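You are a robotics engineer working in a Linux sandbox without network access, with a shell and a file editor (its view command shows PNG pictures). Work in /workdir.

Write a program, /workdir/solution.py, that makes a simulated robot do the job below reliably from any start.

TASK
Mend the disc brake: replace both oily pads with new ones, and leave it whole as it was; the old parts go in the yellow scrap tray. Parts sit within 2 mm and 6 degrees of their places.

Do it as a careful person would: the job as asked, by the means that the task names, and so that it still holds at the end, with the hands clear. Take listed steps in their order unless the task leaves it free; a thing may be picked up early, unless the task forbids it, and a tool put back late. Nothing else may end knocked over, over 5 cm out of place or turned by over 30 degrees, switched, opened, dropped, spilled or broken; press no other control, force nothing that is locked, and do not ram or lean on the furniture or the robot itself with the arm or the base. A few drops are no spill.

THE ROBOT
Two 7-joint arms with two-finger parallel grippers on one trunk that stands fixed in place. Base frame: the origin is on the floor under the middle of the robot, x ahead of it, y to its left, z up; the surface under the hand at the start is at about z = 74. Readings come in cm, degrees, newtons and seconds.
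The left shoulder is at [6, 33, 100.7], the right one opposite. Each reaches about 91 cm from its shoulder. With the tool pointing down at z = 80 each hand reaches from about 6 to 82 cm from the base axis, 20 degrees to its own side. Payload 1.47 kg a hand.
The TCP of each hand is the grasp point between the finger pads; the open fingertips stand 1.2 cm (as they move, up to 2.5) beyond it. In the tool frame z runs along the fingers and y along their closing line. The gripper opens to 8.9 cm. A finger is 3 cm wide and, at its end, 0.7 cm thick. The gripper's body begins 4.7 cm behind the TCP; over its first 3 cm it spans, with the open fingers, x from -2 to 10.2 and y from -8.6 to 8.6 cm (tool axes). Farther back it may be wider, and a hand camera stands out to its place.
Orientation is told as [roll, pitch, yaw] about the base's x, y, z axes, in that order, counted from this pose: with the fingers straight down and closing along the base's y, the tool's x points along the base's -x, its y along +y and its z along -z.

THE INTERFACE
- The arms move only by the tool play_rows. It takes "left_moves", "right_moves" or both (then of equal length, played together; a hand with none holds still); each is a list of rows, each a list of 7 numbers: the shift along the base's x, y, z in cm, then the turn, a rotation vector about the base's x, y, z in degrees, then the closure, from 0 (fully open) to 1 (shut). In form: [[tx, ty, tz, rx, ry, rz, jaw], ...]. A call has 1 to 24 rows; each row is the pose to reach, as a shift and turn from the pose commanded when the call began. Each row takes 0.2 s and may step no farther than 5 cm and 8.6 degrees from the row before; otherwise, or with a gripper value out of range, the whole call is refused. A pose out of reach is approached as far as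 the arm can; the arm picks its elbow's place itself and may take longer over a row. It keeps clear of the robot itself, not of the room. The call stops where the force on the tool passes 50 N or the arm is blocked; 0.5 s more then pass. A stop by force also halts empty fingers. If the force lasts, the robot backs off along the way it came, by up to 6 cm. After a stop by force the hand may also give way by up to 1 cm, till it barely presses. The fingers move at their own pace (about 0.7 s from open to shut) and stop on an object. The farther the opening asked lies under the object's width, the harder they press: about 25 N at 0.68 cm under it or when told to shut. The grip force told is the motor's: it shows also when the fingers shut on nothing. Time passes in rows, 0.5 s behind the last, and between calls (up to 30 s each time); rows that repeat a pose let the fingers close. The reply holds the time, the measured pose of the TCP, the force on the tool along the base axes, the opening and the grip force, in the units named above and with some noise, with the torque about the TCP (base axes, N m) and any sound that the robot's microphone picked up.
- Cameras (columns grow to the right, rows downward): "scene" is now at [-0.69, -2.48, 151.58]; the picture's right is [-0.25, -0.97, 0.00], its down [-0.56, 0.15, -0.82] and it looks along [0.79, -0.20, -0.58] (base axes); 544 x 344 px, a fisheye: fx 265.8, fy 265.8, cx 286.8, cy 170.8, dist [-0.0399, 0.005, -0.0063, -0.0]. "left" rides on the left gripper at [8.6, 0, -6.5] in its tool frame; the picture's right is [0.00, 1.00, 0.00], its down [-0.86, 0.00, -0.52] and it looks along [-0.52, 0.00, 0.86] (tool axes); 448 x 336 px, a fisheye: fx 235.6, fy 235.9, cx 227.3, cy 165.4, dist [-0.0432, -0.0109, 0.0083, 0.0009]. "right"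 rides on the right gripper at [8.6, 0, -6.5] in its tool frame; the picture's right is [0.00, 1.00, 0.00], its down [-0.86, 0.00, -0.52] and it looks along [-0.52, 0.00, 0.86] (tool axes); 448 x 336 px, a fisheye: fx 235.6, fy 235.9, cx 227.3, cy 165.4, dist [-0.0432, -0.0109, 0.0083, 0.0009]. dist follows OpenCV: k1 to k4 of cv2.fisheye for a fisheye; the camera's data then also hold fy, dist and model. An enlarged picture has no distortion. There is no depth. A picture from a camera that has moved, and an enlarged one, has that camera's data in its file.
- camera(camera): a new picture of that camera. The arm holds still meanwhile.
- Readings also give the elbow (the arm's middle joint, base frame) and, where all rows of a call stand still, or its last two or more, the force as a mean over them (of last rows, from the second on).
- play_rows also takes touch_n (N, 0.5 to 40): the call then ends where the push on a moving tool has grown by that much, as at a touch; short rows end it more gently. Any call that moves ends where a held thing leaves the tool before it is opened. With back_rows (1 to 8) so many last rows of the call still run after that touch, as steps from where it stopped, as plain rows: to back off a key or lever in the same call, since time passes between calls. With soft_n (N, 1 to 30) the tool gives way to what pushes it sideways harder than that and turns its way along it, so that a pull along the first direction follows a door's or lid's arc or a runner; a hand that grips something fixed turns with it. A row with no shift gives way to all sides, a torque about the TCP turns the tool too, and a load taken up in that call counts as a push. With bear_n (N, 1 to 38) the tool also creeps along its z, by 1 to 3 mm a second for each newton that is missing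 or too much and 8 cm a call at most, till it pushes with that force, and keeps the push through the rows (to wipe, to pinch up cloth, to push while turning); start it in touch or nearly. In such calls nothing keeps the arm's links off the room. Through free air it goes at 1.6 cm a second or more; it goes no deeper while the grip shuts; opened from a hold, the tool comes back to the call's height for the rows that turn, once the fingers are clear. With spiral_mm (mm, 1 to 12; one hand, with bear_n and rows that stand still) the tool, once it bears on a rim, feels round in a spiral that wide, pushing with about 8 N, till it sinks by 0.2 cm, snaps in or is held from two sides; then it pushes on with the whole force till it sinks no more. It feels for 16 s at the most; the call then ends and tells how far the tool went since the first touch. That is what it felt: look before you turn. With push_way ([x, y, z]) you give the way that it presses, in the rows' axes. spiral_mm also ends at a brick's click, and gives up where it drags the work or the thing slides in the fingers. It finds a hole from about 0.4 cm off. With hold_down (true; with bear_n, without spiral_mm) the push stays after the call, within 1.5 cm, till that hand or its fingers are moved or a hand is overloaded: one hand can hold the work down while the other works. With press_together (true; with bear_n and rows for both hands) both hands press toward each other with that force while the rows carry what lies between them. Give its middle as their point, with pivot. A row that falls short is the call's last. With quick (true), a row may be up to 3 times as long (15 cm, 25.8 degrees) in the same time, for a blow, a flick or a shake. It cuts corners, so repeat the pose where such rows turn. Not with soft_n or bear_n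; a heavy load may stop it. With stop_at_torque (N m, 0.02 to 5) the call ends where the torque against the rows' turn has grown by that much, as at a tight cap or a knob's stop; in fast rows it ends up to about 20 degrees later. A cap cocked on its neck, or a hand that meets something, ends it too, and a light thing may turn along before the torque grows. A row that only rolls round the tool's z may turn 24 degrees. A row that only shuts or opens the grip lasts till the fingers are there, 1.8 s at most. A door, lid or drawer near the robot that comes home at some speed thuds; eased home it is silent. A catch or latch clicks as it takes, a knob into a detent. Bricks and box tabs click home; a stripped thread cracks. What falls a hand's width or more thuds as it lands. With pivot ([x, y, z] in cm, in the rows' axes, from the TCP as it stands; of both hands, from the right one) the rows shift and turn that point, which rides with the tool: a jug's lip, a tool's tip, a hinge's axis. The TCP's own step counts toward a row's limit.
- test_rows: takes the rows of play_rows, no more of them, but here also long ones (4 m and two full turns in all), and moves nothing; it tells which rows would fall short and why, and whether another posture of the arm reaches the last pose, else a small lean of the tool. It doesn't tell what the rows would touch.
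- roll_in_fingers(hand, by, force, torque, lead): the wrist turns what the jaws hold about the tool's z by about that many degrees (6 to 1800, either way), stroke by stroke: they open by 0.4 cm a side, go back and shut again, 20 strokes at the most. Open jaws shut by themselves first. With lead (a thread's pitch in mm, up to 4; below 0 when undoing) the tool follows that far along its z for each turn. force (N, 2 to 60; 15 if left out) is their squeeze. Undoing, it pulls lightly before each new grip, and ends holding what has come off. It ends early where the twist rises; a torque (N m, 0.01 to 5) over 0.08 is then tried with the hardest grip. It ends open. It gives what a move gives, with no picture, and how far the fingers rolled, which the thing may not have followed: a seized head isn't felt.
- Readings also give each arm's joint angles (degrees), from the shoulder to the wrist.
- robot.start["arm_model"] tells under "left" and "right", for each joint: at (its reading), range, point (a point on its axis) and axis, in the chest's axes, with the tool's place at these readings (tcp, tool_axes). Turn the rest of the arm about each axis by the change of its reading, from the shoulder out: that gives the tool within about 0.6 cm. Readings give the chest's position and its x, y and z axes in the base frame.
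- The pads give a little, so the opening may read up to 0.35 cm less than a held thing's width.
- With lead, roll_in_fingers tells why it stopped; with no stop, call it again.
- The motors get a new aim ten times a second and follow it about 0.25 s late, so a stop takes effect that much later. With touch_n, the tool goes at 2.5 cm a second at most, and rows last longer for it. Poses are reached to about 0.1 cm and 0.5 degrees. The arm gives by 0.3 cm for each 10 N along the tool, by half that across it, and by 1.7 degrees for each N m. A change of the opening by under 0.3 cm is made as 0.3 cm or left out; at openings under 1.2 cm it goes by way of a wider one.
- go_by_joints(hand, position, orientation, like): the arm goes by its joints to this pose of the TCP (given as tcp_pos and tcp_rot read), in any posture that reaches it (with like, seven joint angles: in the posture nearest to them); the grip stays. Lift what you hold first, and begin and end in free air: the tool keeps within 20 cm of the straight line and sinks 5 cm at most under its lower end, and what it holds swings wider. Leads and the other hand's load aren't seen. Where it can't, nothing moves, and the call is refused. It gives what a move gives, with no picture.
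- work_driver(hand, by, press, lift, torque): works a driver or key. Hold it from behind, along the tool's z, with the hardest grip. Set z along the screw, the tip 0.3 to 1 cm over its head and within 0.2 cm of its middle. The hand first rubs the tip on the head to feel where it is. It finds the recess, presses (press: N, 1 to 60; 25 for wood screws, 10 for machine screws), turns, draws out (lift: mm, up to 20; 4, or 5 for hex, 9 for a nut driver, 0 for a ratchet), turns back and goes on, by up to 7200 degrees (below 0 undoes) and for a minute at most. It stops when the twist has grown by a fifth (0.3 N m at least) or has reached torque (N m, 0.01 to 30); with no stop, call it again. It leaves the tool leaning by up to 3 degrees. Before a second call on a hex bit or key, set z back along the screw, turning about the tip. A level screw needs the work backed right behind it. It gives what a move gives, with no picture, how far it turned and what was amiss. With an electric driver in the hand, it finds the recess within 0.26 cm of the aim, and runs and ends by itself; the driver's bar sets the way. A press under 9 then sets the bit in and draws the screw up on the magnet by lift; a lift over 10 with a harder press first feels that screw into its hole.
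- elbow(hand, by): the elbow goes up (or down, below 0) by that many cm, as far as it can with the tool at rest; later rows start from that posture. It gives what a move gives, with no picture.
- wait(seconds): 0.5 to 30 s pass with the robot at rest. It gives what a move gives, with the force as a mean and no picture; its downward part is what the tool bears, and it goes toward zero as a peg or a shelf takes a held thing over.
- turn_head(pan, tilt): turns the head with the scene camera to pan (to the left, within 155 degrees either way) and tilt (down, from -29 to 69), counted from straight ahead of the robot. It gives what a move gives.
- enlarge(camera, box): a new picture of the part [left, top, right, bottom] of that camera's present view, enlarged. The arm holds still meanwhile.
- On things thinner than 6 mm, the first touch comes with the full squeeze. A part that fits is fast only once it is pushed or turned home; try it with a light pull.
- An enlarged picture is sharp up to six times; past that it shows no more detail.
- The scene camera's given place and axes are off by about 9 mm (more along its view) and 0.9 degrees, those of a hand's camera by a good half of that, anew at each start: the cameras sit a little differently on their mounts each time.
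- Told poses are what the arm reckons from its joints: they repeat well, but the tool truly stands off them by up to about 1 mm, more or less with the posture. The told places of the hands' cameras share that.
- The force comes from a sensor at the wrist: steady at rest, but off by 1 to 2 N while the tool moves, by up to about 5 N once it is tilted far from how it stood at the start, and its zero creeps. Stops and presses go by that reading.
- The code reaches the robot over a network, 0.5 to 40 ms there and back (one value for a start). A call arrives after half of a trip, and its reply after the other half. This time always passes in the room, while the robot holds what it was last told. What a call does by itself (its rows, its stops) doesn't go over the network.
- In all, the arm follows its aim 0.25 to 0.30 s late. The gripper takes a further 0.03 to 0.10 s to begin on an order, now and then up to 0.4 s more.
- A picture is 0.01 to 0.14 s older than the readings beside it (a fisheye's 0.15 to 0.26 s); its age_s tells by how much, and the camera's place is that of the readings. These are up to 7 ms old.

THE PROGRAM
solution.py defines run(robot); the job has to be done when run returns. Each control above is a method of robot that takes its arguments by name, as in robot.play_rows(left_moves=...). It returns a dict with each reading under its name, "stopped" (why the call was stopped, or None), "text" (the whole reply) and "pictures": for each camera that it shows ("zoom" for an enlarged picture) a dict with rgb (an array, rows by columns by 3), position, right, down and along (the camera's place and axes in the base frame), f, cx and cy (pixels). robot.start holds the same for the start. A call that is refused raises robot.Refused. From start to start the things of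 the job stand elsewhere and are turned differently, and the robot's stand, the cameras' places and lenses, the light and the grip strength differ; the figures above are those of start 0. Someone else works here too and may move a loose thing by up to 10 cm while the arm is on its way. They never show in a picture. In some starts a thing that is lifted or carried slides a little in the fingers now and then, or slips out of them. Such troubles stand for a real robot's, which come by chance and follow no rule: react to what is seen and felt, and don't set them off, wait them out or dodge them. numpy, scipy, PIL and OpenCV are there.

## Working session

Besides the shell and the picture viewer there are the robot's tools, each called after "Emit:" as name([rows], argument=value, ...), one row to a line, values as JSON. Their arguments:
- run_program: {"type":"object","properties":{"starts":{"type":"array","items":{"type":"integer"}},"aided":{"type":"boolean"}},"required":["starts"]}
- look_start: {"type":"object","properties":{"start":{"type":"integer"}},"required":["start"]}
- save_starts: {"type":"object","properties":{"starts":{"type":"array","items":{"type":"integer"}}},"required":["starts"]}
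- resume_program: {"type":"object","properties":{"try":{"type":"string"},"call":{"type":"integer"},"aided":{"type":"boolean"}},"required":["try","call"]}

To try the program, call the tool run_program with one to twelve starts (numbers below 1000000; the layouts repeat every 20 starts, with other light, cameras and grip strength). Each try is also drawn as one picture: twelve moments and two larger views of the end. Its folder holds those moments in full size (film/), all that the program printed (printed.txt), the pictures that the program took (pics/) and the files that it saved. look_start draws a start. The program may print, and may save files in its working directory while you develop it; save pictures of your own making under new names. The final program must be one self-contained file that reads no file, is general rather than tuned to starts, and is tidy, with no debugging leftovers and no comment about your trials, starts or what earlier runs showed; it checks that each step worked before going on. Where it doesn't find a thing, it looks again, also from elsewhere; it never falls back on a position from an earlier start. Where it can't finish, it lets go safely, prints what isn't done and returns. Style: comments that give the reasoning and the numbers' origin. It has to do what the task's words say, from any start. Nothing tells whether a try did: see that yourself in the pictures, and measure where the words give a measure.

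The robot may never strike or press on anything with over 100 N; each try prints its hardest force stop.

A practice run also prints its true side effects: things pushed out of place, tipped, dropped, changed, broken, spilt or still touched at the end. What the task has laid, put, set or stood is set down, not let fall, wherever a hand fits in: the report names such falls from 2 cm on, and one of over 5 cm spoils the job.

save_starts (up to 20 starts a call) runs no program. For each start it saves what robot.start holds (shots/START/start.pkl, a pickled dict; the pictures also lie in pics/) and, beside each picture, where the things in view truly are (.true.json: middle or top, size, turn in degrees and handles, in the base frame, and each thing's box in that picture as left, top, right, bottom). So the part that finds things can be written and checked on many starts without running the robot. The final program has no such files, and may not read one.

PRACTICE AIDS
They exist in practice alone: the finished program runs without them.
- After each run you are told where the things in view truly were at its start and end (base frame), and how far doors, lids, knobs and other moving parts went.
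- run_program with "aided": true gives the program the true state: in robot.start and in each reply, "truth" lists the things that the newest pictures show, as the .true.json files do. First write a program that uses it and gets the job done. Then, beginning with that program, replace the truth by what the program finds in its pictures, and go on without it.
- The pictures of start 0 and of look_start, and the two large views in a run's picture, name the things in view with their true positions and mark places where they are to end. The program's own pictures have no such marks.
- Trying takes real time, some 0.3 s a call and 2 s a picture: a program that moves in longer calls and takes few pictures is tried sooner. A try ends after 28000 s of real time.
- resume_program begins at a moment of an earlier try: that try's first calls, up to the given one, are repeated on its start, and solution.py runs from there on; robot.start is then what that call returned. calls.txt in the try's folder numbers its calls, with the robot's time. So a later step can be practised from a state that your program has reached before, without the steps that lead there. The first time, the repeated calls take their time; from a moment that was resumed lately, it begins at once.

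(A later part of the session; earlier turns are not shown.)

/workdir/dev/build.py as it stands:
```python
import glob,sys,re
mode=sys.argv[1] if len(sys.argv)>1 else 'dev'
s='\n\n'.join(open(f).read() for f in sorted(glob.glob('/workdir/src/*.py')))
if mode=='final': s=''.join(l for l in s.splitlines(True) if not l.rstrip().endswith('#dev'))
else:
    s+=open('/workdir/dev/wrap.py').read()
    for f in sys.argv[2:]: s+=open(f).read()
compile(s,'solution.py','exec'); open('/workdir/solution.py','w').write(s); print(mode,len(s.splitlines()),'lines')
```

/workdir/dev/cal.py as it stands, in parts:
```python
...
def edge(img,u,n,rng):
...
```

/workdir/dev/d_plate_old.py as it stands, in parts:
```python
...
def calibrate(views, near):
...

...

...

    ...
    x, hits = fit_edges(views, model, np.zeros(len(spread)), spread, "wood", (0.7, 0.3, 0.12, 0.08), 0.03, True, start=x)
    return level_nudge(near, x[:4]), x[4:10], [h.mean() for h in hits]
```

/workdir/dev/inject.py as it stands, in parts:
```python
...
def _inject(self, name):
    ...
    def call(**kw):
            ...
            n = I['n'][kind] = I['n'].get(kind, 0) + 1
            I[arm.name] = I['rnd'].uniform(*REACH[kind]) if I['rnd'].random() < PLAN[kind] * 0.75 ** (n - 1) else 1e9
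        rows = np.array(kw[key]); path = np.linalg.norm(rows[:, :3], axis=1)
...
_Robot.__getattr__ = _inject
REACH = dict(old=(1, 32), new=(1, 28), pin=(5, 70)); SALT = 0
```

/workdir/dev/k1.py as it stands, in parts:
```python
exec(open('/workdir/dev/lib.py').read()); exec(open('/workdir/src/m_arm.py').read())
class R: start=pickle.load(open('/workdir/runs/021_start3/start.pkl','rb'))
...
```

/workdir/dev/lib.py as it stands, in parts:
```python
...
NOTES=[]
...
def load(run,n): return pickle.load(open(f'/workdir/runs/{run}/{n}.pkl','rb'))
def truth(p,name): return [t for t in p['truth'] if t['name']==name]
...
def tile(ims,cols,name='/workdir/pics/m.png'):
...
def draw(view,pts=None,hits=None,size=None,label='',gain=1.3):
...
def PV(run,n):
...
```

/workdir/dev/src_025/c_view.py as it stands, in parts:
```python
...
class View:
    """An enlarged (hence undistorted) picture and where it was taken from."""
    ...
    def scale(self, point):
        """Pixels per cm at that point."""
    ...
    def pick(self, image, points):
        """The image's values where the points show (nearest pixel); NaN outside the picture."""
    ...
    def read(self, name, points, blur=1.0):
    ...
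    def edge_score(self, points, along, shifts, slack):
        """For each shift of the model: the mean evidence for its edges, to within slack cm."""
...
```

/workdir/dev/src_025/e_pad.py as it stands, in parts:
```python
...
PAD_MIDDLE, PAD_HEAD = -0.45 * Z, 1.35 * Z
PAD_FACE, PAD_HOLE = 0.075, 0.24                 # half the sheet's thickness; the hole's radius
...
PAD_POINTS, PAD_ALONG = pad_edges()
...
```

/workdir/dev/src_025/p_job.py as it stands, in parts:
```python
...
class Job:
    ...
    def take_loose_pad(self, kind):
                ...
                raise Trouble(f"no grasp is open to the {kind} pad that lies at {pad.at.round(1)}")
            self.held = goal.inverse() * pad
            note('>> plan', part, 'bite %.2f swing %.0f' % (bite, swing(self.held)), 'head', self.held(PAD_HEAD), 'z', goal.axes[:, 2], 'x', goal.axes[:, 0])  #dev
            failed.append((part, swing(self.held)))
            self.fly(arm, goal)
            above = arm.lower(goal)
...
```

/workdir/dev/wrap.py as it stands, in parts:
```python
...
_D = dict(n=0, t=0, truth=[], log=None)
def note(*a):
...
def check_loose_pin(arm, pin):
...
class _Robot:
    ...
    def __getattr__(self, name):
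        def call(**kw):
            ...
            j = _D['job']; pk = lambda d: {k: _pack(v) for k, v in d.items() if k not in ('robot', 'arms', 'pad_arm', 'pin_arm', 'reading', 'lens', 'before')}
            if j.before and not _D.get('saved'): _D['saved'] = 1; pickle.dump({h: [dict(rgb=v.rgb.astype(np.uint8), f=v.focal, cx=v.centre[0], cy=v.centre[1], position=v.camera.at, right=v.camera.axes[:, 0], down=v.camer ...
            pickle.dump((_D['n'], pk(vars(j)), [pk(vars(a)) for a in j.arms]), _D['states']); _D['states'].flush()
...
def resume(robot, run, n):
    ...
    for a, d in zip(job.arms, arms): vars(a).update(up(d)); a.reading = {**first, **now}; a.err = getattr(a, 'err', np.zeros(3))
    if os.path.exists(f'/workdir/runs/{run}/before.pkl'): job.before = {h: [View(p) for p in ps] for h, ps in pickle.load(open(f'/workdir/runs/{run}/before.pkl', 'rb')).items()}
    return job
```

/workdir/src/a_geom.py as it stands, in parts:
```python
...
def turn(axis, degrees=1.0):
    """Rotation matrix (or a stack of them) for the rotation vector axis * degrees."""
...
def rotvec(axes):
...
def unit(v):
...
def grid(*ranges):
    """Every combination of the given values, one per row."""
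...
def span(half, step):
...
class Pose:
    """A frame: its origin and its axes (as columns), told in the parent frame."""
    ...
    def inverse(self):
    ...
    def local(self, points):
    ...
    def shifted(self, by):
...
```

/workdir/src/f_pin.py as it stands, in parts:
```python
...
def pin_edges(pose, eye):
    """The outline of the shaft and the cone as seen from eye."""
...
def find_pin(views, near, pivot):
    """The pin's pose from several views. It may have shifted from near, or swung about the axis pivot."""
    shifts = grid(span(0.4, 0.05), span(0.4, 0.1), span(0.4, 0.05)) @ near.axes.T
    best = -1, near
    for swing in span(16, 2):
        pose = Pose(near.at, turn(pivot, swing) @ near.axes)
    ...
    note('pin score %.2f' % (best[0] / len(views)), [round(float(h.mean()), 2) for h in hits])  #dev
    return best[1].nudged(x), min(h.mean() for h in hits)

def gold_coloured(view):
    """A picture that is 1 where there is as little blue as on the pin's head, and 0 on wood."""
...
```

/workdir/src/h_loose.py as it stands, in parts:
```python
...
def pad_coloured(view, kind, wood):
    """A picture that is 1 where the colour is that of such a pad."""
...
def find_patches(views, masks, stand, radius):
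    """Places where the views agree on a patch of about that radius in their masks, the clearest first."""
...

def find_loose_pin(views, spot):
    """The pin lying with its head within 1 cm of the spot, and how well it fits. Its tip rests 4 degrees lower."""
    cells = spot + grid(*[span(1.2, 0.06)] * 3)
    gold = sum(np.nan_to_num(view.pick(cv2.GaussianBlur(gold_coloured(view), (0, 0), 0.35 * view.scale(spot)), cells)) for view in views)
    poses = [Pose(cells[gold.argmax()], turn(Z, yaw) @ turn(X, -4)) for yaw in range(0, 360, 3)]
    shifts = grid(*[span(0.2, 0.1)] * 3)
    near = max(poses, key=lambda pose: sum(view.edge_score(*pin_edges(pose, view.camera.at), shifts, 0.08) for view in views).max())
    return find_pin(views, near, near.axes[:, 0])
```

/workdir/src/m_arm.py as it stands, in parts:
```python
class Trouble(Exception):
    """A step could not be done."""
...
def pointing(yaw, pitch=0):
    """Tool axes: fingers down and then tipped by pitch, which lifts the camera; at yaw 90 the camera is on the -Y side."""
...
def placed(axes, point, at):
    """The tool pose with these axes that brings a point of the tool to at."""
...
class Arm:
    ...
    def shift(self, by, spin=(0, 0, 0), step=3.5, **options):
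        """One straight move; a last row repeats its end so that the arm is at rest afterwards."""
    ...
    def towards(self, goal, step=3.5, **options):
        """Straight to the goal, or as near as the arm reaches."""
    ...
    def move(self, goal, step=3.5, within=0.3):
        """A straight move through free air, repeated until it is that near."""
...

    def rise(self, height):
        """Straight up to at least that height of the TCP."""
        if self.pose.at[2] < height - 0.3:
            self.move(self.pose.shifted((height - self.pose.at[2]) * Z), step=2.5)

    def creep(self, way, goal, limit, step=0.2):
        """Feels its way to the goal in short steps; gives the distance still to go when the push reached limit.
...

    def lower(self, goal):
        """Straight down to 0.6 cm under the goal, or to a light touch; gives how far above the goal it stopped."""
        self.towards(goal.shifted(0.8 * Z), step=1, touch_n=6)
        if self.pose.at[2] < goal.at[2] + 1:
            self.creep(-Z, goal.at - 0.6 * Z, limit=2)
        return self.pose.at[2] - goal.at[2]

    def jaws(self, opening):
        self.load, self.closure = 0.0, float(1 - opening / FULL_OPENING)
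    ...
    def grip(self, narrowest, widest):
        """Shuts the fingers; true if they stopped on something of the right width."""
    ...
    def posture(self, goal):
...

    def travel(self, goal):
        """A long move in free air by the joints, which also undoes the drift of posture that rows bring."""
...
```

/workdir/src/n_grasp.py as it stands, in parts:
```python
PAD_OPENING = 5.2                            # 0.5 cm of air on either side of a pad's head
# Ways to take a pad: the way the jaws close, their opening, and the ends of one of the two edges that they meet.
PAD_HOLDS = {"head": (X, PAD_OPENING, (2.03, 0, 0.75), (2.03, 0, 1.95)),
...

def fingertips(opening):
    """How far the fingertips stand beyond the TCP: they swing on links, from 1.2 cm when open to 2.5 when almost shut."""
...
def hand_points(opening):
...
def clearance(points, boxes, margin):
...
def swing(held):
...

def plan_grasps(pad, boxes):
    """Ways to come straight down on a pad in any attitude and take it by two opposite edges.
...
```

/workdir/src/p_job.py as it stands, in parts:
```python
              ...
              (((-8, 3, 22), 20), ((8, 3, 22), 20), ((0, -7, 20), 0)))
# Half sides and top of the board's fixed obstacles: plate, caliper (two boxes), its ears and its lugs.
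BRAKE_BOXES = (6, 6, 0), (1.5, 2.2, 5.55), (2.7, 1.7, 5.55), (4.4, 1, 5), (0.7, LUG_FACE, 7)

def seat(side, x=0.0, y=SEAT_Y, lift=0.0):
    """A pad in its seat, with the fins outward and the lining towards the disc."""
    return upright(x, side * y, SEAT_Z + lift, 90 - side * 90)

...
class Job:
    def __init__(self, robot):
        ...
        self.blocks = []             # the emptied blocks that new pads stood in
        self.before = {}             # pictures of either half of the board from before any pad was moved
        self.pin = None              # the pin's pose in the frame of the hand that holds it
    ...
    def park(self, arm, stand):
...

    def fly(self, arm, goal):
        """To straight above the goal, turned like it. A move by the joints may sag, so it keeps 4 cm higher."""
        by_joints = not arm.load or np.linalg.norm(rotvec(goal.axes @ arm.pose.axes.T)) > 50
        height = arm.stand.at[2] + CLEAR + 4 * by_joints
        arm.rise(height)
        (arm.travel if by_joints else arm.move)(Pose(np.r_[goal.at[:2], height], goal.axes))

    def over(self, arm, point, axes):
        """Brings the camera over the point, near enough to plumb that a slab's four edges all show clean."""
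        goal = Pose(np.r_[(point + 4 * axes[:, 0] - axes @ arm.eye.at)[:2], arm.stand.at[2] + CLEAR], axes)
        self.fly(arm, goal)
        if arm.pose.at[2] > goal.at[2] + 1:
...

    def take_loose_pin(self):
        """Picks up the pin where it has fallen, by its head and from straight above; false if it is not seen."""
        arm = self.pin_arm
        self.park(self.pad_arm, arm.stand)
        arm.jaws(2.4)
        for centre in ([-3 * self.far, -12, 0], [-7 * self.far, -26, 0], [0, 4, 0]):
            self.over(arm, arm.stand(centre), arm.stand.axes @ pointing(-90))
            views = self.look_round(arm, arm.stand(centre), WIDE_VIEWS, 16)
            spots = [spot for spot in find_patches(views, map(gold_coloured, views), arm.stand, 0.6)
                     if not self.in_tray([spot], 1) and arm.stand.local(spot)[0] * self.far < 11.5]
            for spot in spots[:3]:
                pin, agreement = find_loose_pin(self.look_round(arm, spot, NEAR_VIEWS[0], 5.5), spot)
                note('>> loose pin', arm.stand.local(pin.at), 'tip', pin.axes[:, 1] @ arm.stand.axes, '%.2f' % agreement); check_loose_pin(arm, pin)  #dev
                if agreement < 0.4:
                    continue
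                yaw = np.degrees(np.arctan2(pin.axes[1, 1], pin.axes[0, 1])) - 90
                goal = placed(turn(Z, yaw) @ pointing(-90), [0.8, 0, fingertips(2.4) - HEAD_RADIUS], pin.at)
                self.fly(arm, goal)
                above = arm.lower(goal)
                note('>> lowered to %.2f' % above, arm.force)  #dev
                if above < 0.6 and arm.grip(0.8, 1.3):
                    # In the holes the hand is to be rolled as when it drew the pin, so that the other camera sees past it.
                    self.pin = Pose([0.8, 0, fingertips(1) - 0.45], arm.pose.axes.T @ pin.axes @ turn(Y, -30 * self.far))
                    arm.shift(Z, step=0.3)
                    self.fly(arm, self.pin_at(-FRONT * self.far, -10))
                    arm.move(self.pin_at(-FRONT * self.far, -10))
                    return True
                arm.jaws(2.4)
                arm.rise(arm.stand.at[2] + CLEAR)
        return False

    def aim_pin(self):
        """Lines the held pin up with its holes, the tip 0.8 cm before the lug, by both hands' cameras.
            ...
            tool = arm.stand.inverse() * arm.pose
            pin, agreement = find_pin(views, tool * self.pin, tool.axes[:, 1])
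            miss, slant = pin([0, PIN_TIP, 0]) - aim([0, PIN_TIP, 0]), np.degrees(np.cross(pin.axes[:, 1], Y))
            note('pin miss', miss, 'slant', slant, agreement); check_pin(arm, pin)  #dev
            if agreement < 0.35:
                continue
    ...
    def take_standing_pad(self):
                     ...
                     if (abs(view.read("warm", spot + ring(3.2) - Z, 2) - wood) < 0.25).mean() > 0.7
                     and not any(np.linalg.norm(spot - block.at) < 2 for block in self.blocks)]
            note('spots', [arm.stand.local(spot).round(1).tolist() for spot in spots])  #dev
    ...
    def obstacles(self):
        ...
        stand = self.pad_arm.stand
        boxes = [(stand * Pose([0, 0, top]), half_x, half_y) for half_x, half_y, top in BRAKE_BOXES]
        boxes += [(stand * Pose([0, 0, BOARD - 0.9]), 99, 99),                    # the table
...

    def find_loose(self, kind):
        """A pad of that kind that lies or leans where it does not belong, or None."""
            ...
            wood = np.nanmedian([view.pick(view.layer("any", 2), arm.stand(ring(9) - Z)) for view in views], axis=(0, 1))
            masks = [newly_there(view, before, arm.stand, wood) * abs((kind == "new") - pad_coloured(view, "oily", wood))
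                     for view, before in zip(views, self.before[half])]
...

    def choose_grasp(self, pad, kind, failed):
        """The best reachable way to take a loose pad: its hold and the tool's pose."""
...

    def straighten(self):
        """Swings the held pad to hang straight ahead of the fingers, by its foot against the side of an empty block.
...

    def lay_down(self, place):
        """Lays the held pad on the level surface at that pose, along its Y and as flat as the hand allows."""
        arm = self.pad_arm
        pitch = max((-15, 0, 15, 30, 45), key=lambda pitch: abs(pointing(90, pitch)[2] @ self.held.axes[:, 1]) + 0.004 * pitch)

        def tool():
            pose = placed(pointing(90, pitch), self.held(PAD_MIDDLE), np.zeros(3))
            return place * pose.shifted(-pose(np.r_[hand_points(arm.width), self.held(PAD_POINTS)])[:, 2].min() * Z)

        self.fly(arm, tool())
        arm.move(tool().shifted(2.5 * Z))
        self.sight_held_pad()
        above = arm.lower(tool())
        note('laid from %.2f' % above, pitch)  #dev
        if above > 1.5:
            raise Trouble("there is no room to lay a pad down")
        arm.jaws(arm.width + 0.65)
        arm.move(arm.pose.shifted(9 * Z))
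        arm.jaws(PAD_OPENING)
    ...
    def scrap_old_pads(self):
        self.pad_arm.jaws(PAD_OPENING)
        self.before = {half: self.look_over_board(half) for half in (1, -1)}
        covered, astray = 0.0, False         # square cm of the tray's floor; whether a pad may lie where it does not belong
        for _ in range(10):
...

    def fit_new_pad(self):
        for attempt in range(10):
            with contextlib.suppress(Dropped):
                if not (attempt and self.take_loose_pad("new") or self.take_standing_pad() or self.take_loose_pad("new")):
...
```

View /workdir/pics/m.png

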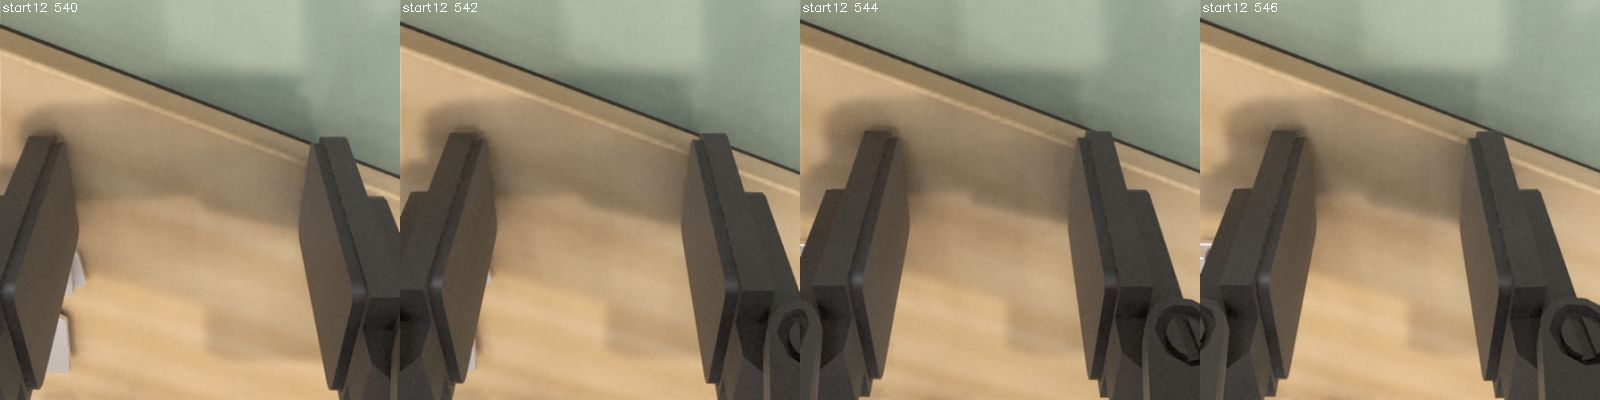

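```bash
cd /workdir; python3 - <<'EOF'
def sub(f, old, new):
    s=open(f).read(); assert s.count(old)==1, (f, s.count(old), old[:60]); open(f,'w').write(s.replace(old,new))
def between(f,a,b,new):
    s=open(f).read(); i=s.index(a); j=s.index(b,i) if b else len(s); open(f,'w').write(s[:i]+new+s[j:])
J='src/p_job.py'; A='src/m_arm.py'; G='src/n_grasp.py'
between(A,'    def rise(self','    def creep','''    def rise(self, height):
        """Straight up to at least that height of the TCP, or as far as the arm reaches."""
        if self.pose.at[2] < height - 0.3:
            self.shift((height - self.pose.at[2]) * Z, step=2.5)

''')
between(A,'    def lower(self','    def jaws','''    def lower(self, goal):
        """Straight down to 0.6 cm under the goal, or until it barely touches; gives how far above the goal it stopped."""
        self.towards(goal.shifted(0.8 * Z), step=1, touch_n=6)
        if self.pose.at[2] < goal.at[2] + 1 and self.creep(-Z, goal.at - 0.6 * Z, limit=2) > 0.05:
            self.shift(0.1 * Z)
        return self.pose.at[2] - goal.at[2]

''')
sub(A,'''    def travel(self, goal):''','''    def reaches(self, goal):
        return self.posture(goal)[1] < 0.1

    def travel(self, goal):''')
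between(G,'# Ways to take','def fingertips','''# Ways to take a loose thing: the jaws' opening, the width between the two edges that they meet
# (as a vector in the thing's frame), and the ends of the line midway between those edges.
HOLDS = {"head": (PAD_OPENING, 4.06 * X, 0.75 * Z, 1.95 * Z),
         "body": (PAD_OPENING, 3.17 * X, -2.8 * Z, -0.7 * Z),
         "ends": (5.9, 4.8 * Z, PAD_MIDDLE - 1.5 * X, PAD_MIDDLE + 1.5 * X),
         "pin": (2.2, 0.95 * X, -0.5 * Y, 0.5 * Y)}


''')
between(G,'def plan_grasps',None,'''def plan_grasps(thing, holds, boxes):
    """Ways to come straight down on a thing in any attitude and take it by two opposite edges.

    Gives (bite, hold, tool pose), where bite is the share of those edges that lies 0.25 cm deep between the fingers."""
    for hold in holds:
        opening, width, *ends = HOLDS[hold]
        hand, tip, line = hand_points(opening), fingertips(opening), np.linspace(*ends, 12)
        edges = thing(np.r_[line - width / 2, line + width / 2])
        for side, pitch, offset in grid([-1, 1], [-15, 0, 15, 30, 45], span(1, 0.5)):
            across = side * thing.axes @ unit(width)
            if abs(across[2]) > 0.6:
                continue
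            ahead = unit(across[2] * across - Z)
            axes = np.column_stack([np.cross(across, ahead), across, ahead]) @ turn(Y, pitch)
            tool = placed(axes, [offset, 0, tip - 0.7], edges.mean(0))
            tool = tool.shifted(max(0, -clearance(tool(hand), boxes, 0.3)) * Z)
            x, _, z = tool.local(edges).T
            bite = (np.clip((tip + PAD_FACE - z) / 0.3, 0, 1) * (abs(x) < 1.4)).reshape(2, -1).mean(1).min()
            yield bite - 0.002 * abs(pitch) - 0.05 * abs(offset), hold, tool
''')
sub('src/f_pin.py','''min(h.mean() for h in hits)''','''[h.mean() for h in hits]''')
sub('src/f_pin.py','''"""The pin's pose from several views. It may have shifted from near, or swung about the axis pivot."""''','''"""The pin's pose, and how well each view bears it out. It may have shifted from near, or swung about the axis pivot."""''')
between('src/h_loose.py','def find_loose_pin',None,'''def find_loose_pin(views, spot):
    """The pin lying or leaning with its head within 1 cm of the spot, and how well it fits."""
    cells = spot + grid(*[span(1.2, 0.06)] * 3)
    gold = sum(np.nan_to_num(view.pick(cv2.GaussianBlur(gold_coloured(view), (0, 0), 0.35 * view.scale(spot)), cells)) for view in views)
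    poses = [Pose(cells[gold.argmax()], turn(Z, yaw) @ turn(X, tilt)) for yaw, tilt in grid(np.arange(0, 360, 3), np.arange(-28, 45, 8))]
    shifts = grid(*[span(0.2, 0.1)] * 3)
    near = max(poses, key=lambda pose: sum(view.edge_score(*pin_edges(pose, view.camera.at), shifts, 0.08) for view in views).max())
    pin, agreements = find_pin(views, near, near.axes[:, 0])
    return pin, np.mean(agreements)
''')
sub(J,'''            pin, agreement = find_pin(views''','''            pin, agreements = find_pin(views''')
sub(J,'''slant, agreement); check''','''slant, '%.2f' % min(agreements)); check''')
sub(J,'''            if agreement < 0.35:''','''            if min(agreements) < 0.35:''')
between(J,'# Half sides and top','\n\ndef seat','''# The brake as boxes (middle of the top, half sides): plate, caliper (two), its ears, its lugs and its bleed nipple.
BRAKE_BOXES = (((0, 0, 0), 6, 6), ((0, 0, 5.55), 1.5, 2.2), ((0, 0, 5.55), 2.7, 1.7), ((0, 0, 5), 4.4, 1),
               ((0, 0, 7), 0.7, LUG_FACE), ((2.9, 2.2, 5.2), 1.1, 1.1))
''')
sub(J,'''[(stand * Pose([0, 0, top]), half_x, half_y) for half_x, half_y, top in BRAKE_BOXES]''','''[(stand * Pose(top), half_x, half_y) for top, half_x, half_y in BRAKE_BOXES]''')
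between(J,'    def fly(self','    def over','''    def fly(self, arm, goal):
        """To straight above the goal, turned like it. A move by the joints may sag, so it keeps higher where it reaches."""
        above = Pose(np.r_[goal.at[:2], arm.stand.at[2] + CLEAR], goal.axes)
        if arm.load and np.linalg.norm(rotvec(goal.axes @ arm.pose.axes.T)) < 50:
            arm.rise(above.at[2])
            arm.move(above)
        else:
            arm.rise(above.at[2] + 4)
            arm.travel(next(filter(arm.reaches, (above.shifted(more * Z) for more in (4, 2, 0, -2))), above))

''')
between(J,'    def take_loose_pin(self','    def aim_pin','''    def take_loose_pin(self):
        """Picks up the pin where it has fallen; false if it is not seen."""
        arm = self.pin_arm
        self.park(self.pad_arm, arm.stand)

        def merit(bite, _, held):
            # The tip has to point out in front of the fingers, with the head near their front edge.
            return bite + 0.2 * held.at[0] if held.axes[0, 1] > 0.8 and held.at[0] > -0.7 else -9

        for centre in [[-3 * self.far, -12, 0]] * 2 + [[-7 * self.far, -26, 0]] * 2 + [[0, 4, 0]]:
            arm.jaws(HOLDS["pin"][0])
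            self.over(arm, arm.stand(centre), arm.stand.axes @ pointing(-90))
            views = self.look_round(arm, arm.stand(centre), WIDE_VIEWS, 16)
            spots = find_patches(views, map(gold_coloured, views), arm.stand, 0.6)
            # The tray, the bleed nipple and the pins on the leaflet are as yellow as the head.
            spots = [spot for spot, (x, _, z) in zip(spots, arm.stand.local(spots)) if x * self.far < 11.5 and z < 2 and not self.in_tray([spot], 1)]
            for spot in spots[:2]:
                pin, agreement = find_loose_pin(self.look_round(arm, spot, NEAR_VIEWS[0], 5.5), spot)
                note('>> loose pin', arm.stand.local(pin.at), 'tip', pin.axes[:, 1] @ arm.stand.axes, '%.2f' % agreement); check_loose_pin(arm, pin)  #dev
                held = self.take(arm, pin, *self.choose_grasp(arm, pin, ["pin"], merit)) if agreement > 0.45 else None
                if held:
                    # In the holes the hand is to be rolled as when it drew the pin, so that the other camera sees past it.
                    self.pin = Pose(held.at * [1, 0, 1], held.axes @ turn(Y, -30 * self.far))
                    self.fly(arm, self.pin_at(-FRONT * self.far, -10))
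                    arm.move(self.pin_at(-FRONT * self.far, -10))
                    return True
        return False

''')
sub(J,'''not any(np.linalg.norm(spot - block.at) < 2 for block in self.blocks)]''','''not any(np.linalg.norm(spot - block.at) < 2 for block in self.blocks[:len(self.occupied)])]''')
sub(J,'''    def find_loose(self, kind):''','''    def memorise_board(self):
        """Pictures to compare with, should a pad have to be sought."""
        self.pad_arm.jaws(PAD_OPENING)
        self.before = {half: self.look_over_board(half) for half in (1, -1)}

    def find_loose(self, kind):''')
sub(J,'''* abs((kind == "new") - pad_coloured(view, "oily", wood))''','''* (pad_coloured(view, kind, wood) if kind == "oily" else 1)''')
sub(J,'''        self.pad_arm.jaws(PAD_OPENING)
        self.before = {half: self.look_over_board(half) for half in (1, -1)}
        covered''','''        self.memorise_board()
        covered''')
sub(J,'''    def fit_new_pad(self):
''','''    def fit_new_pad(self):
        self.memorise_board()
''')
between(J,'    def choose_grasp(self','    def straighten','''    def choose_grasp(self, arm, thing, holds, merit):
        """The reachable grasp with the most merit(bite, hold, the thing's pose in the hand): its hold and the tool's pose."""
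        plans = [(merit(bite, hold, tool.inverse() * thing), hold, tool)
                 for bite, hold, tool in plan_grasps(thing, holds, self.obstacles()) if bite > 0.15]
        for worth, hold, tool in sorted(plans, key=lambda plan: -plan[0]):
            if worth > -5 and arm.reaches(tool):
                note('>> plan', hold, 'worth %.2f swing %.0f' % (worth, swing(tool.inverse() * thing)), 'at', tool.local(thing(HOLDS[hold][2] / 2 + HOLDS[hold][3] / 2)), 'z', tool.axes[:, 2], 'x', tool.axes[:, 0])  #dev
                return hold, tool
        raise Trouble(f"no grasp is open to the part that lies at {thing.at.round(1)}")

    def take(self, arm, thing, hold, goal):
        """Comes down on a loose thing and lifts it; gives its pose in the hand, or None if it did not come along."""
        opening, width = HOLDS[hold][0], np.linalg.norm(HOLDS[hold][1])
        arm.jaws(opening)
        self.fly(arm, goal)
        above = arm.lower(goal)
        note('>> lowered to %.2f' % above, arm.force)  #dev
        held = arm.pose.inverse() * thing
        if above < 0.9:
            arm.jaws(width - 0.6)    # not shut at once: fingers that sweep over the bare board can jam on it
        if width - 0.4 < arm.width < opening - 0.4 and arm.grip(width - 0.45, opening):
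            arm.shift(Z, step=0.3)
        else:
            held = None
            arm.jaws(opening)
        arm.rise(arm.stand.at[2] + CLEAR)
        return held

    def take_loose_pad(self, kind):
        """Picks up a pad that has been dropped or laid aside; false if none is seen."""
        arm, failed = self.pad_arm, []

        def merit(bite, hold, held):
            # A new pad that can't be straightened from this grasp has to be laid down and taken again.
            detour = kind == "new" and not (hold == "head" and STRAIGHTENS[0] < swing(held) < STRAIGHTENS[1])
            hard_to_see = abs(swing(held)) > 112 or hold == "ends"
            return min(bite, 0.3 + 0.2 * bite) - 0.25 * detour - 0.1 * hard_to_see - 0.2 * failed.count(hold)

        for _ in range(5):
            arm.jaws(PAD_OPENING)
            pad = self.find_loose(kind)
            if pad is None:
                return False
            pad = pad.shifted(np.clip(-clearance(pad(PAD_POINTS), self.obstacles(), -0.3), 0, 0.4) * Z)      # its height is the least sure
            hold, goal = self.choose_grasp(arm, pad, ["head", "body", "ends"], merit)
            self.held = goal.inverse() * pad
            if self.take(arm, pad, hold, goal):
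                return True
            failed.append(hold)
        raise Trouble(f"the loose {kind} pad could not be gripped")

''')
sub(J,'''            self.held = goal.inverse() * pad
            if self.take(arm, pad, hold, goal):
                return True
''','''            self.held = self.take(arm, pad, hold, goal)
            if self.held:
                return True
''')
between(J,'    def lay_down(self','        note(\'laid from','''    def lay_down(self, place):
        """Lays the held pad on the level surface at that pose, along its Y and as flat as the hand allows."""
        arm = self.pad_arm

        def tool(pitch):
            pose = placed(pointing(90, pitch), self.held(PAD_MIDDLE), np.zeros(3))
            return place * pose.shifted(-pose(np.r_[hand_points(arm.width), self.held(PAD_POINTS)])[:, 2].min() * Z)

        def merit(pitch):
            flatness = abs(pointing(90, pitch)[2] @ self.held.axes[:, 1])
            return flatness + 0.004 * pitch + arm.reaches(tool(pitch).shifted(10 * Z))     # pitched, the pad lands before the fingers

        pitch = max((-15, 0, 15, 30, 45), key=merit)
        self.fly(arm, tool(pitch))
        arm.move(tool(pitch).shifted(2.5 * Z))
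        self.sight_held_pad()
        above = arm.lower(tool(pitch))
''')
sub(J,'''        self.before = {}             # pictures of either half of the board from before any pad was moved''','''        self.before = {}             # pictures of either half of the board from before the pad in hand was taken''')
W='dev/wrap.py'
sub(W,"if j.before and not _D.get('saved'): _D['saved'] = 1;","if j.before and j.before is not _D.get('saved'): _D['saved'] = j.before;")
sub(W,"open('before.pkl', 'wb')","open('before%04d.pkl' % _D['n'], 'wb')")
sub(W,"""    if os.path.exists(f'/workdir/runs/{run}/before.pkl'): job.before = {h: [View(p) for p in ps] for h, ps in pickle.load(open(f'/workdir/runs/{run}/before.pkl', 'rb')).items()}""",
"""    import glob; bs = [b for b in sorted(glob.glob(f'/workdir/runs/{run}/before*.pkl')) if int('0' + b.split('before')[1][:-4]) <= n + 1]
    if bs: job.before = {h: [View(p) for p in ps] for h, ps in pickle.load(open(bs[-1], 'rb')).items()}""")
EOF
cat > dev/v21.py <<'EOF'
exec(open('/workdir/dev/lib.py').read())
ims=[]
for a in sys.argv[1:]:
    r,n,x,y,z=a.split(':'); n=int(n); P=[PV(r,k) for k in (n-4,n-2,n)]; S=P[0][0]['S']; views=[v for p,v in P]
    t=time.time(); pin,ag=find_loose_pin(views,S([float(x),float(y),float(z)])); c=truth(P[-1][0],'pad pin')
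    print(S.local(pin.at),pin.axes[:,1],ag,NOTES[-1],c and (pin([0,1.785,0])-c[0]['centre'],c[0]['tilt'],c[0]['yaw']),time.time()-t)
    for v in views: ims.append(draw(v,np.r_[pin_edges(pin,v.camera.at)[0],[pin.at]],size=400))
tile(ims,3)
EOF
python3 dev/v21.py 026_start0:574:-3.5:-8:0 026_start0:602:-3:-8:-1 026_start0:586:6.4:6.8:-0.5
```

```text
[-2.995 -7.666 -0.98 ] [0.427 0.77  0.474] 0.6540084388185653 pin score 0.42 [0.81, 0.58, 0.57] (array([ 0.1  ,  0.081, -0.128]), 111, -31.0) 7.913555145263672
[-3.232 -7.529 -0.915] [0.478 0.724 0.498] 0.6329113924050632 pin score 0.47 [0.53, 0.68, 0.68] (array([-0.044,  0.137, -0.021]), 111, -31.0) 7.559570550918579
[ 6.626  7.244 -0.938] [-0.067 -0.997  0.036] 0.22784810126582278 pin score 0.39 [0.22, 0.28, 0.19] (array([ 8.928, 11.78 , -0.868]), 111, -31.0) 7.4866297245025635
```

View /workdir/pics/m.png

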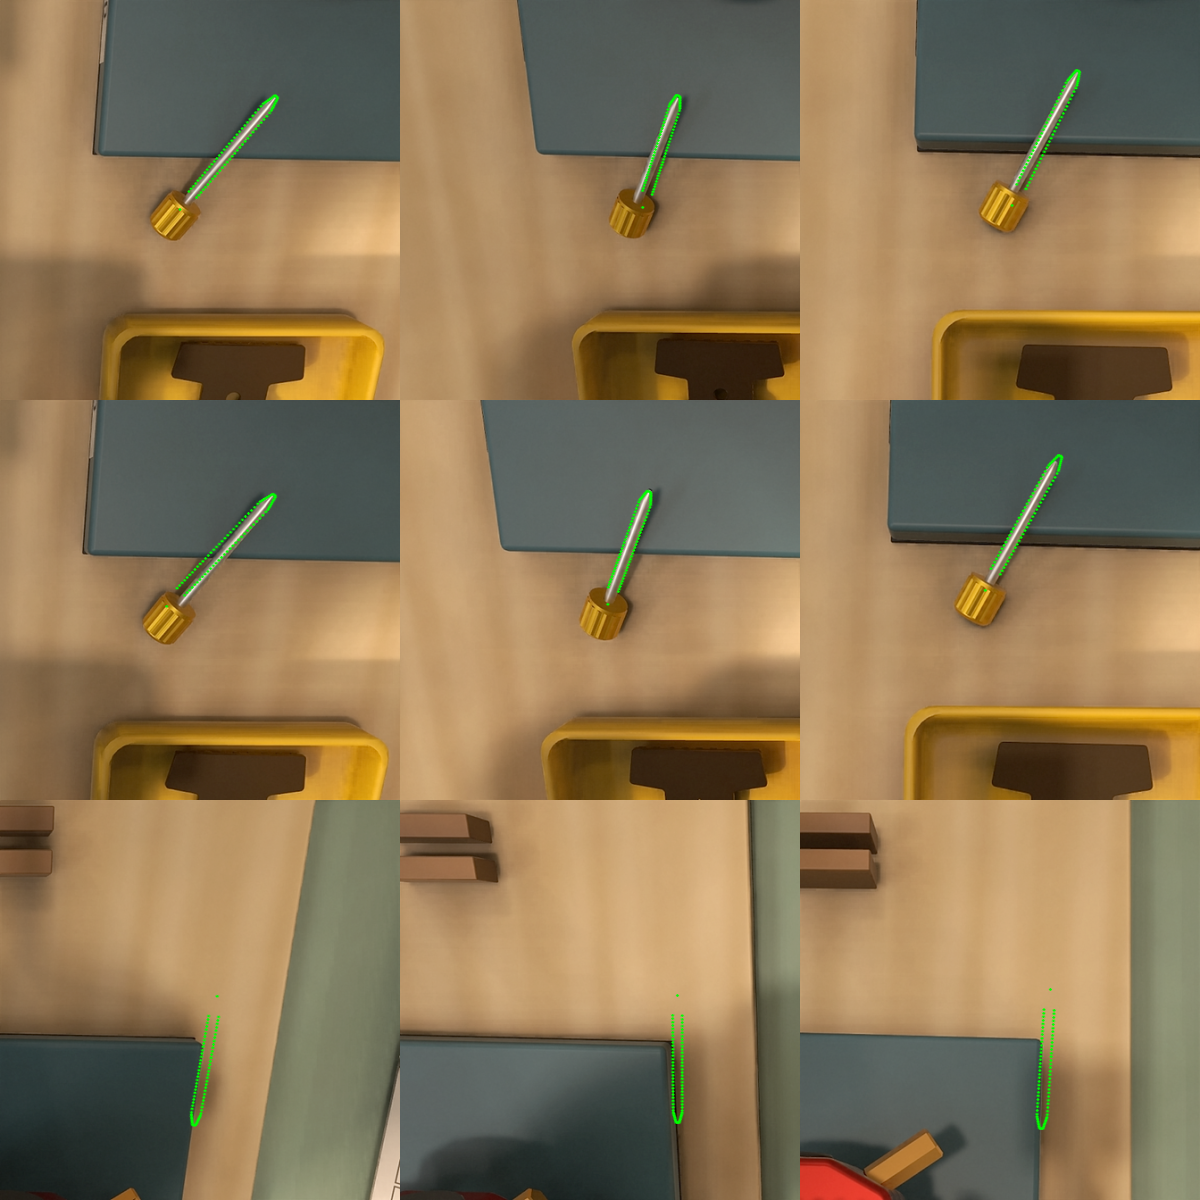

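```bash
cd /workdir; python3 - <<'EOF'
def sub(f, old, new):
    s=open(f).read(); assert s.count(old)==1, (f, s.count(old), old[:60]); open(f,'w').write(s.replace(old,new))
def between(f,a,b,new):
    s=open(f).read(); i=s.index(a); j=s.index(b,i) if b else len(s); open(f,'w').write(s[:i]+new+s[j:])
between('src/h_loose.py','def find_loose_pin',None,'''def find_loose_pin(views, spot):
    """The pin lying or leaning with its head within 1 cm of the spot, and how well it fits."""
    cells = spot + grid(*[span(1.2, 0.06)] * 3)
    gold = sum(np.nan_to_num(view.pick(cv2.GaussianBlur(gold_coloured(view), (0, 0), 0.35 * view.scale(spot)), cells)) for view in views)
    poses = [Pose(cells[gold.argmax()], turn(Z, yaw) @ turn(X, tilt)) for yaw, tilt in grid(np.arange(0, 360, 2), np.arange(-28, 45, 4))]
    shifts = grid(*[span(0.06, 0.06)] * 3)
    scores = [np.mean([view.edge_score(*pin_edges(pose, view.camera.at), shifts, 0.06) for view in views], 0).max() for pose in poses]
    return poses[np.argmax(scores)], max(scores) * (gold.max() > 0.3 * len(views))
''')
sub('src/f_pin.py','''[h.mean() for h in hits]''','''min(h.mean() for h in hits)''')
sub('src/f_pin.py','''"""The pin's pose, and how well each view bears it out. It may have shifted from near, or swung about the axis pivot."""''','''"""The held pin's pose from two cameras, and how well it fits. It may have shifted, or swung about the jaws' axis, pivot."""''')
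J='src/p_job.py'
sub(J,'''            pin, agreements = find_pin(views''','''            pin, agreement = find_pin(views''')
sub(J,'''min(agreements)); check''','''agreement); check''')
sub(J,'''            if min(agreements) < 0.35:''','''            if agreement < 0.35:''')
EOF
sed -i 's/NOTES\[-1\],//' dev/v21.py; python3 dev/v21.py 026_start0:574:-3.5:-8:0 026_start0:602:-3:-8:-1 026_start0:586:6.4:6.8:-0.5 026_start0:580:3:1.65:4.5
```

```text
[-3.261 -7.879 -0.48 ] [0.495 0.858 0.139] 0.50263005 (array([-0.045,  0.027, -0.226]), 111, -31.0) 14.248704195022583
[-3.301 -7.882 -0.64 ] [0.47  0.814 0.342] 0.4784495 (array([-0.13 , -0.055, -0.024]), 111, -31.0) 13.615578413009644
[ 6.401  6.68  -1.7  ] [-0.034 -0.978  0.208] 0.0 (array([ 8.759, 11.252, -1.323]), 111, -31.0) 13.851121664047241
[3.118 2.011 4.26 ] [-0.961  0.     0.276] 0.39923477 (array([3.793, 8.347, 4.757]), 111, -31.0) 14.029223680496216
```

```bash
cd /workdir; sed -i 's/self.look_round(arm, spot, NEAR_VIEWS\[0\], 5.5)/self.look_round(arm, spot, NEAR_VIEWS[0] + NEAR_VIEWS[1], 5.5)/; s/\["pin"\], merit)) if agreement > 0.45/["pin"], merit)) if agreement > 0.3/' src/p_job.py; sed -i 's/for swing in span(16, 2)/for swing in span(24, 2)/' src/f_pin.py; sed -i 's/PLAN = .*/PLAN = dict(old=0.5, new=0.6, pin=0.7)/; s/0.75 \*\* (n - 1)/0.6 ** (n - 1)/; s/SALT = 0/SALT = 1/' dev/inject.py; python3 dev/build.py dev dev/inject.py
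```

```text
dev 1595 lines
```

Emit:
run_program(starts=[1,2,7,12], aided=true)

```text
start 1: the program ran to its end; ended at 804 s after 648 calls; force stops 0; side effects: none; picture: runs/029_start1/film.png
truly, at the start (base frame, cm): new silver pad middle [50.5, 24.0, 77.3], turned -90.0 degrees; new silver pad middle [50.5, 18.0, 77.3], turned 90.0 degrees; pad pin middle [50.5, 6.7, 82.3], turned 0.0 degrees; oily pad middle [50.5, 7.5, 81.9], turned -90.0 degrees; oily pad middle [50.5, 6.5, 81.9], turned 90.0 degrees; scrap tray top [49.5, -9.5, 75.3], turned -90.0 degrees; brake caliper middle [50.5, 7.0, 78.8], turned -90.0 degrees; yellow scrap tray middle [49.5, -9.5, 75.9], turned -90.0 degrees; brake board middle [48.5, 7.0, 75.1], turned -90.0 degrees; brake leaflet middle [75.5, 10.7, 87.3], turned -97.0 degrees
truly, at the end (base frame, cm): new silver pad middle [50.7, 7.3, 81.9], turned -90.0 degrees; new silver pad middle [50.7, 6.3, 81.9], turned 90.0 degrees; pad pin middle [50.7, 6.5, 82.3], turned 0.0 degrees; oily pad middle [49.8, -7.2, 75.6], turned -90.0 degrees; oily pad middle [49.7, -12.2, 75.6], turned -89.0 degrees; scrap tray top [49.6, -9.5, 75.3], turned -90.0 degrees; brake caliper middle [50.7, 6.8, 78.8], turned -90.0 degrees; brake board middle [48.6, 7.0, 75.1], turned -90.0 degrees; yellow scrap tray middle [49.6, -9.5, 75.9], turned -90.0 degrees; brake leaflet middle [75.5, 10.7, 87.3], turned -97.0 degrees

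start 2: the program ran to its end; ended at 656 s after 574 calls; force stops 0; side effects: none; picture: runs/029_start2/film.png
truly, at the start (base frame, cm): new silver pad middle [45.5, 19.0, 77.3], turned -90.0 degrees; new silver pad middle [45.5, 13.0, 77.3], turned 90.0 degrees; pad pin middle [45.5, 1.6, 82.3], turned 0.0 degrees; oily pad middle [45.5, 2.5, 81.9], turned -90.0 degrees; oily pad middle [45.5, 1.5, 81.9], turned 90.0 degrees; scrap tray top [44.5, -14.5, 75.3], turned -90.0 degrees; yellow scrap tray middle [44.5, -14.5, 75.9], turned -90.0 degrees; brake caliper middle [45.5, 2.0, 78.8], turned -90.0 degrees; brake board middle [43.5, 2.0, 75.1], turned -90.0 degrees; brake leaflet middle [68.6, 7.4, 87.3], turned -88.0 degrees; green lead middle [58.6, -41.0, 74.3]; green plug middle [70.2, -38.0, 74.6], turned -90.0 degrees
truly, at the end (base frame, cm): new silver pad middle [45.6, 2.3, 81.9], turned -91.0 degrees; new silver pad middle [45.6, 1.3, 81.9], turned 90.0 degrees; pad pin middle [45.6, 1.4, 82.3], turned 0.0 degrees; oily pad middle [44.6, -12.2, 75.8], turned 90.0 degrees; oily pad middle [44.2, -17.1, 75.6], turned -83.0 degrees; scrap tray top [44.6, -14.5, 75.3], turned -90.0 degrees; brake caliper middle [45.6, 1.8, 78.8], turned -90.0 degrees; brake board middle [43.6, 2.0, 75.1], turned -90.0 degrees; yellow scrap tray middle [44.6, -14.5, 75.9], turned -90.0 degrees; brake leaflet middle [68.6, 7.4, 87.3], turned -88.0 degrees

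start 7: the program ran to its end; ended at 502 s after 460 calls; force stops 0; side effects: none; picture: runs/029_start7/film.png
truly, at the start (base frame, cm): new silver pad middle [45.5, 19.0, 77.3], turned -90.0 degrees; new silver pad middle [45.5, 13.0, 77.3], turned 90.0 degrees; pad pin middle [45.5, 1.6, 82.3], turned 0.0 degrees; oily pad middle [45.5, 2.5, 81.9], turned -90.0 degrees; oily pad middle [45.5, 1.5, 81.9], turned 90.0 degrees; scrap tray top [44.5, -14.5, 75.3], turned -90.0 degrees; yellow scrap tray middle [44.5, -14.5, 75.9], turned -90.0 degrees; brake caliper middle [45.5, 2.0, 78.8], turned -90.0 degrees; brake board middle [43.5, 2.0, 75.1], turned -90.0 degrees; brake leaflet middle [66.9, 4.7, 87.3], turned -87.0 degrees; green lead middle [58.6, -41.0, 74.3]
truly, at the end (base frame, cm): new silver pad middle [45.6, 2.1, 81.9], turned -91.0 degrees; new silver pad middle [45.6, 1.1, 81.9], turned 89.0 degrees; pad pin middle [45.6, 1.3, 82.3], turned -1.0 degrees; oily pad middle [44.7, -12.3, 75.6], turned -91.0 degrees; oily pad middle [44.6, -17.2, 75.6], turned -91.0 degrees; scrap tray top [44.5, -14.5, 75.3], turned -90.0 degrees; brake caliper middle [45.6, 1.6, 78.8], turned -91.0 degrees; brake board middle [43.5, 2.0, 75.1], turned -90.0 degrees; brake leaflet middle [66.9, 4.7, 87.3], turned -87.0 degrees; yellow scrap tray middle [44.5, -14.5, 75.9], turned -90.0 degrees

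start 12: the program ran to its end; ended at 444 s after 440 calls; force stops 0; side effects: none; picture: runs/029_start12/film.png
truly, at the start (base frame, cm): new silver pad middle [55.5, 14.0, 77.3], turned -90.0 degrees; new silver pad middle [55.5, 8.0, 77.3], turned 90.0 degrees; pad pin middle [55.5, -3.3, 82.3], turned 0.0 degrees; oily pad middle [55.5, -2.5, 81.9], turned -90.0 degrees; oily pad middle [55.5, -3.5, 81.9], turned 90.0 degrees; scrap tray top [54.5, -19.5, 75.3], turned -90.0 degrees; yellow scrap tray middle [54.5, -19.5, 75.9], turned -90.0 degrees; brake caliper middle [55.5, -3.0, 78.8], turned -90.0 degrees; brake board middle [53.5, -3.0, 75.1], turned -90.0 degrees
truly, at the end (base frame, cm): new silver pad middle [55.7, -2.9, 81.9], turned -91.0 degrees; new silver pad middle [55.6, -3.9, 81.9], turned 89.0 degrees; pad pin middle [55.6, -3.7, 82.3], turned -1.0 degrees; oily pad middle [54.7, -17.1, 75.6], turned -90.0 degrees; oily pad middle [54.8, -22.3, 75.6], turned -90.0 degrees; scrap tray top [54.6, -19.5, 75.3], turned -90.0 degrees; brake caliper middle [55.6, -3.4, 78.8], turned -91.0 degrees; brake board middle [53.6, -3.0, 75.1], turned -90.0 degrees; yellow scrap tray middle [54.6, -19.5, 75.9], turned -90.0 degrees; brake leaflet middle [79.2, 1.3, 87.3], turned -93.0 degrees
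```

```bash
cd /workdir; python3 dev/sum.py 029 | cut -c1-150
```

```text
029_start1 cal ['0.90', '0.91'] head ['-0.02', '1.14', '1.50', '-0.02'] pad ['0.03', '2.10', '0.07'] seat ['0.82', '0.84', '0.53', '0.86', '0.45', '0.
       83  99.1 >> INJECT pin
       84 101.1    ! play_rows  ['heard: thud']
       85 102.5 >> dropped right [ -8.48 -32.     7.99]
      218 240.6 >> INJECT new
      220 244.1 >> dropped left [-0.19 11.05 15.5 ]
      245 265.9 >> loose new [0.05 8.57 0.22] foot [0.01 0.96 0.28] fins -1.0 0.66
      245 265.9 >> plan body worth 0.25 swing 106 at [-0.    0.    1.48] z [ 0. -0. -1.] x [ 0.02  1.   -0.  ]
      257 304.4 >> lowered to -0.64 [ 0.1  0.  -0.2]
      304 355.4 >> loose new [-6.99 14.14 -1.05] foot [ 1.    0.   -0.08] fins -1.0 0.74
      304 355.4 >> plan head worth 0.50 swing -85 at [ 0.   -0.    1.73] z [ 0.    0.01 -1.  ] x [-1.    0.01  0.  ]
      314 386.0 >> lowered to 0.06 [0.1 0.3 0.1]
      317 390.3 >> INJECT new
      319 392.7 >> dropped left [-8.83 14.19  6.68]
      344 416.6 >> loose new [-7.18 14.22 -0.92] foot [ 0.99  0.01 -0.12] fins -1.0 0.74
      344 416.6 >> plan head worth 0.50 swing -83 at [-0.   -0.    1.61] z [-0.  0. -1.] x [-1. -0.  0.]
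      355 447.5 >> lowered to 0.04 [-1.5  0.6  4.7]
      358 451.9 >> INJECT new
      360 454.8 >> dropped left [-8.95 14.17 11.01]
      385 478.6 >> loose new [-7.32 14.38 -1.02] foot [ 1.    0.06 -0.08] fins -1.0 0.72
      385 478.6 >> plan head worth 0.50 swing -86 at [-0.   -0.    1.73] z [-0.  0. -1.] x [-1.   -0.04  0.  ]
      396 509.4 >> lowered to 0.08 [-1.2  0.3  2.9]
      409 527.5 >> pivoted [-0.4 -2.4  0.1] 4.21 [ 0.04 -0.67  4.75]
      575 690.1 >> loose pin [ -8.26 -28.88  -1.36] tip [-0.04  1.   -0.07] 0.61
      575 690.1 >> plan pin worth 1.07 swing -4 at [ 0.5  -0.    1.79] z [ 0.  0. -1.] x [-0.03  1.    0.  ]
      585 737.6 >> lowered to 0.12 [-0.4 -0.5  0.6]
029_start2 cal ['0.90', '0.92'] head ['-0.04', '1.06', '1.48', '-0.02'] pad ['0.02', '1.56', '1.53', '1.44', '1.13'] seat ['0.72', '0.80', '0.59', '0.
      279 286.2 >> INJECT new
      280 287.2    ! play_rows  ['heard: thud']
      281 288.5 >> dropped left [-0.08 11.25 15.49]
      306 309.5 >> loose new [-0.04 15.57  0.28] foot [ 0.06 -0.87 -0.49] fins -0.9 0.72
      306 309.5 >> plan head worth 0.50 swing -61 at [0.   0.   1.48] z [ 0.03  0.   -1.  ] x [-0.04  1.    0.  ]
      318 348.2 >> lowered to -0.59 [ 0.1 -0.1 -0.1]
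      333 371.3 >> pivoted [-0.4 -3.   8.9] 4.16 [-0.01 -1.1   4.51]
      341 381.0    ! play_rows stopped in row 5 (left hand): the held thing left the tool; the commanded pose is now the measured one []
      341 381.0 >> dropped left [-0.32 15.15  3.07]
      366 403.6 >> loose new [-0.21 14.85  0.05] foot [ 0.   -0.95 -0.32] fins 0.9 0.73
      366 403.6 >> plan head worth 0.50 swing -71 at [0.   0.   1.48] z [-0.01 -0.   -1.  ] x [-0.  1.  0.]
      378 438.9 >> lowered to -0.61 [-0.4 -0.1  0. ]
      387 454.5    ! play_rows stopped in row 4 (left hand): the held thing left the tool; the commanded pose is now the measured one ['heard: thud']
      387 454.5 >> dropped left [-0.19 14.77  7.69]
      412 477.4 >> loose new [-0.1  13.1   0.13] foot [ 0.07  0.93 -0.35] fins 0.9 0.78
      412 477.4 >> plan head worth 0.49 swing -85 at [0.   0.   1.48] z [-0.01 -0.26 -0.97] x [-0.08 -0.96  0.26]
      425 509.9 >> lowered to -0.66 [-0.2  0.6  0.5]
      437 525.7 >> pivoted [-0.8 -2.6 -0.8] 4.19 [-0.01 -0.76  4.76]
029_start7 cal ['0.88', '0.91'] head ['-0.06', '0.94', '1.48', '-0.06'] pad ['2.01', '-0.03', '0.05'] seat ['0.78', '0.80', '0.32', '0.79', '0.39', '0
      339 345.7 >> INJECT pin
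      341 349.4 >> dropped right [ -8.25 -25.19   7.84]
      388 395.0 >> loose pin [ -8.38 -30.5   -1.42] tip [ 0.02  1.   -0.07] 0.67
      388 395.0 >> plan pin worth 1.07 swing -4 at [0.5  0.   1.94] z [ 0.  0. -1.] x [0.03 1.   0.  ]
      398 439.6 >> lowered to 0.05 [ 0.  -0.4  0.3]
029_start12 cal ['0.92', '0.92'] head ['-0.02', '0.74', '1.00', '1.50', '-0.06'] pad ['2.16', '1.83', '1.95', '-0.03', '2.06', '-0.02'] seat ['0.86', 
```

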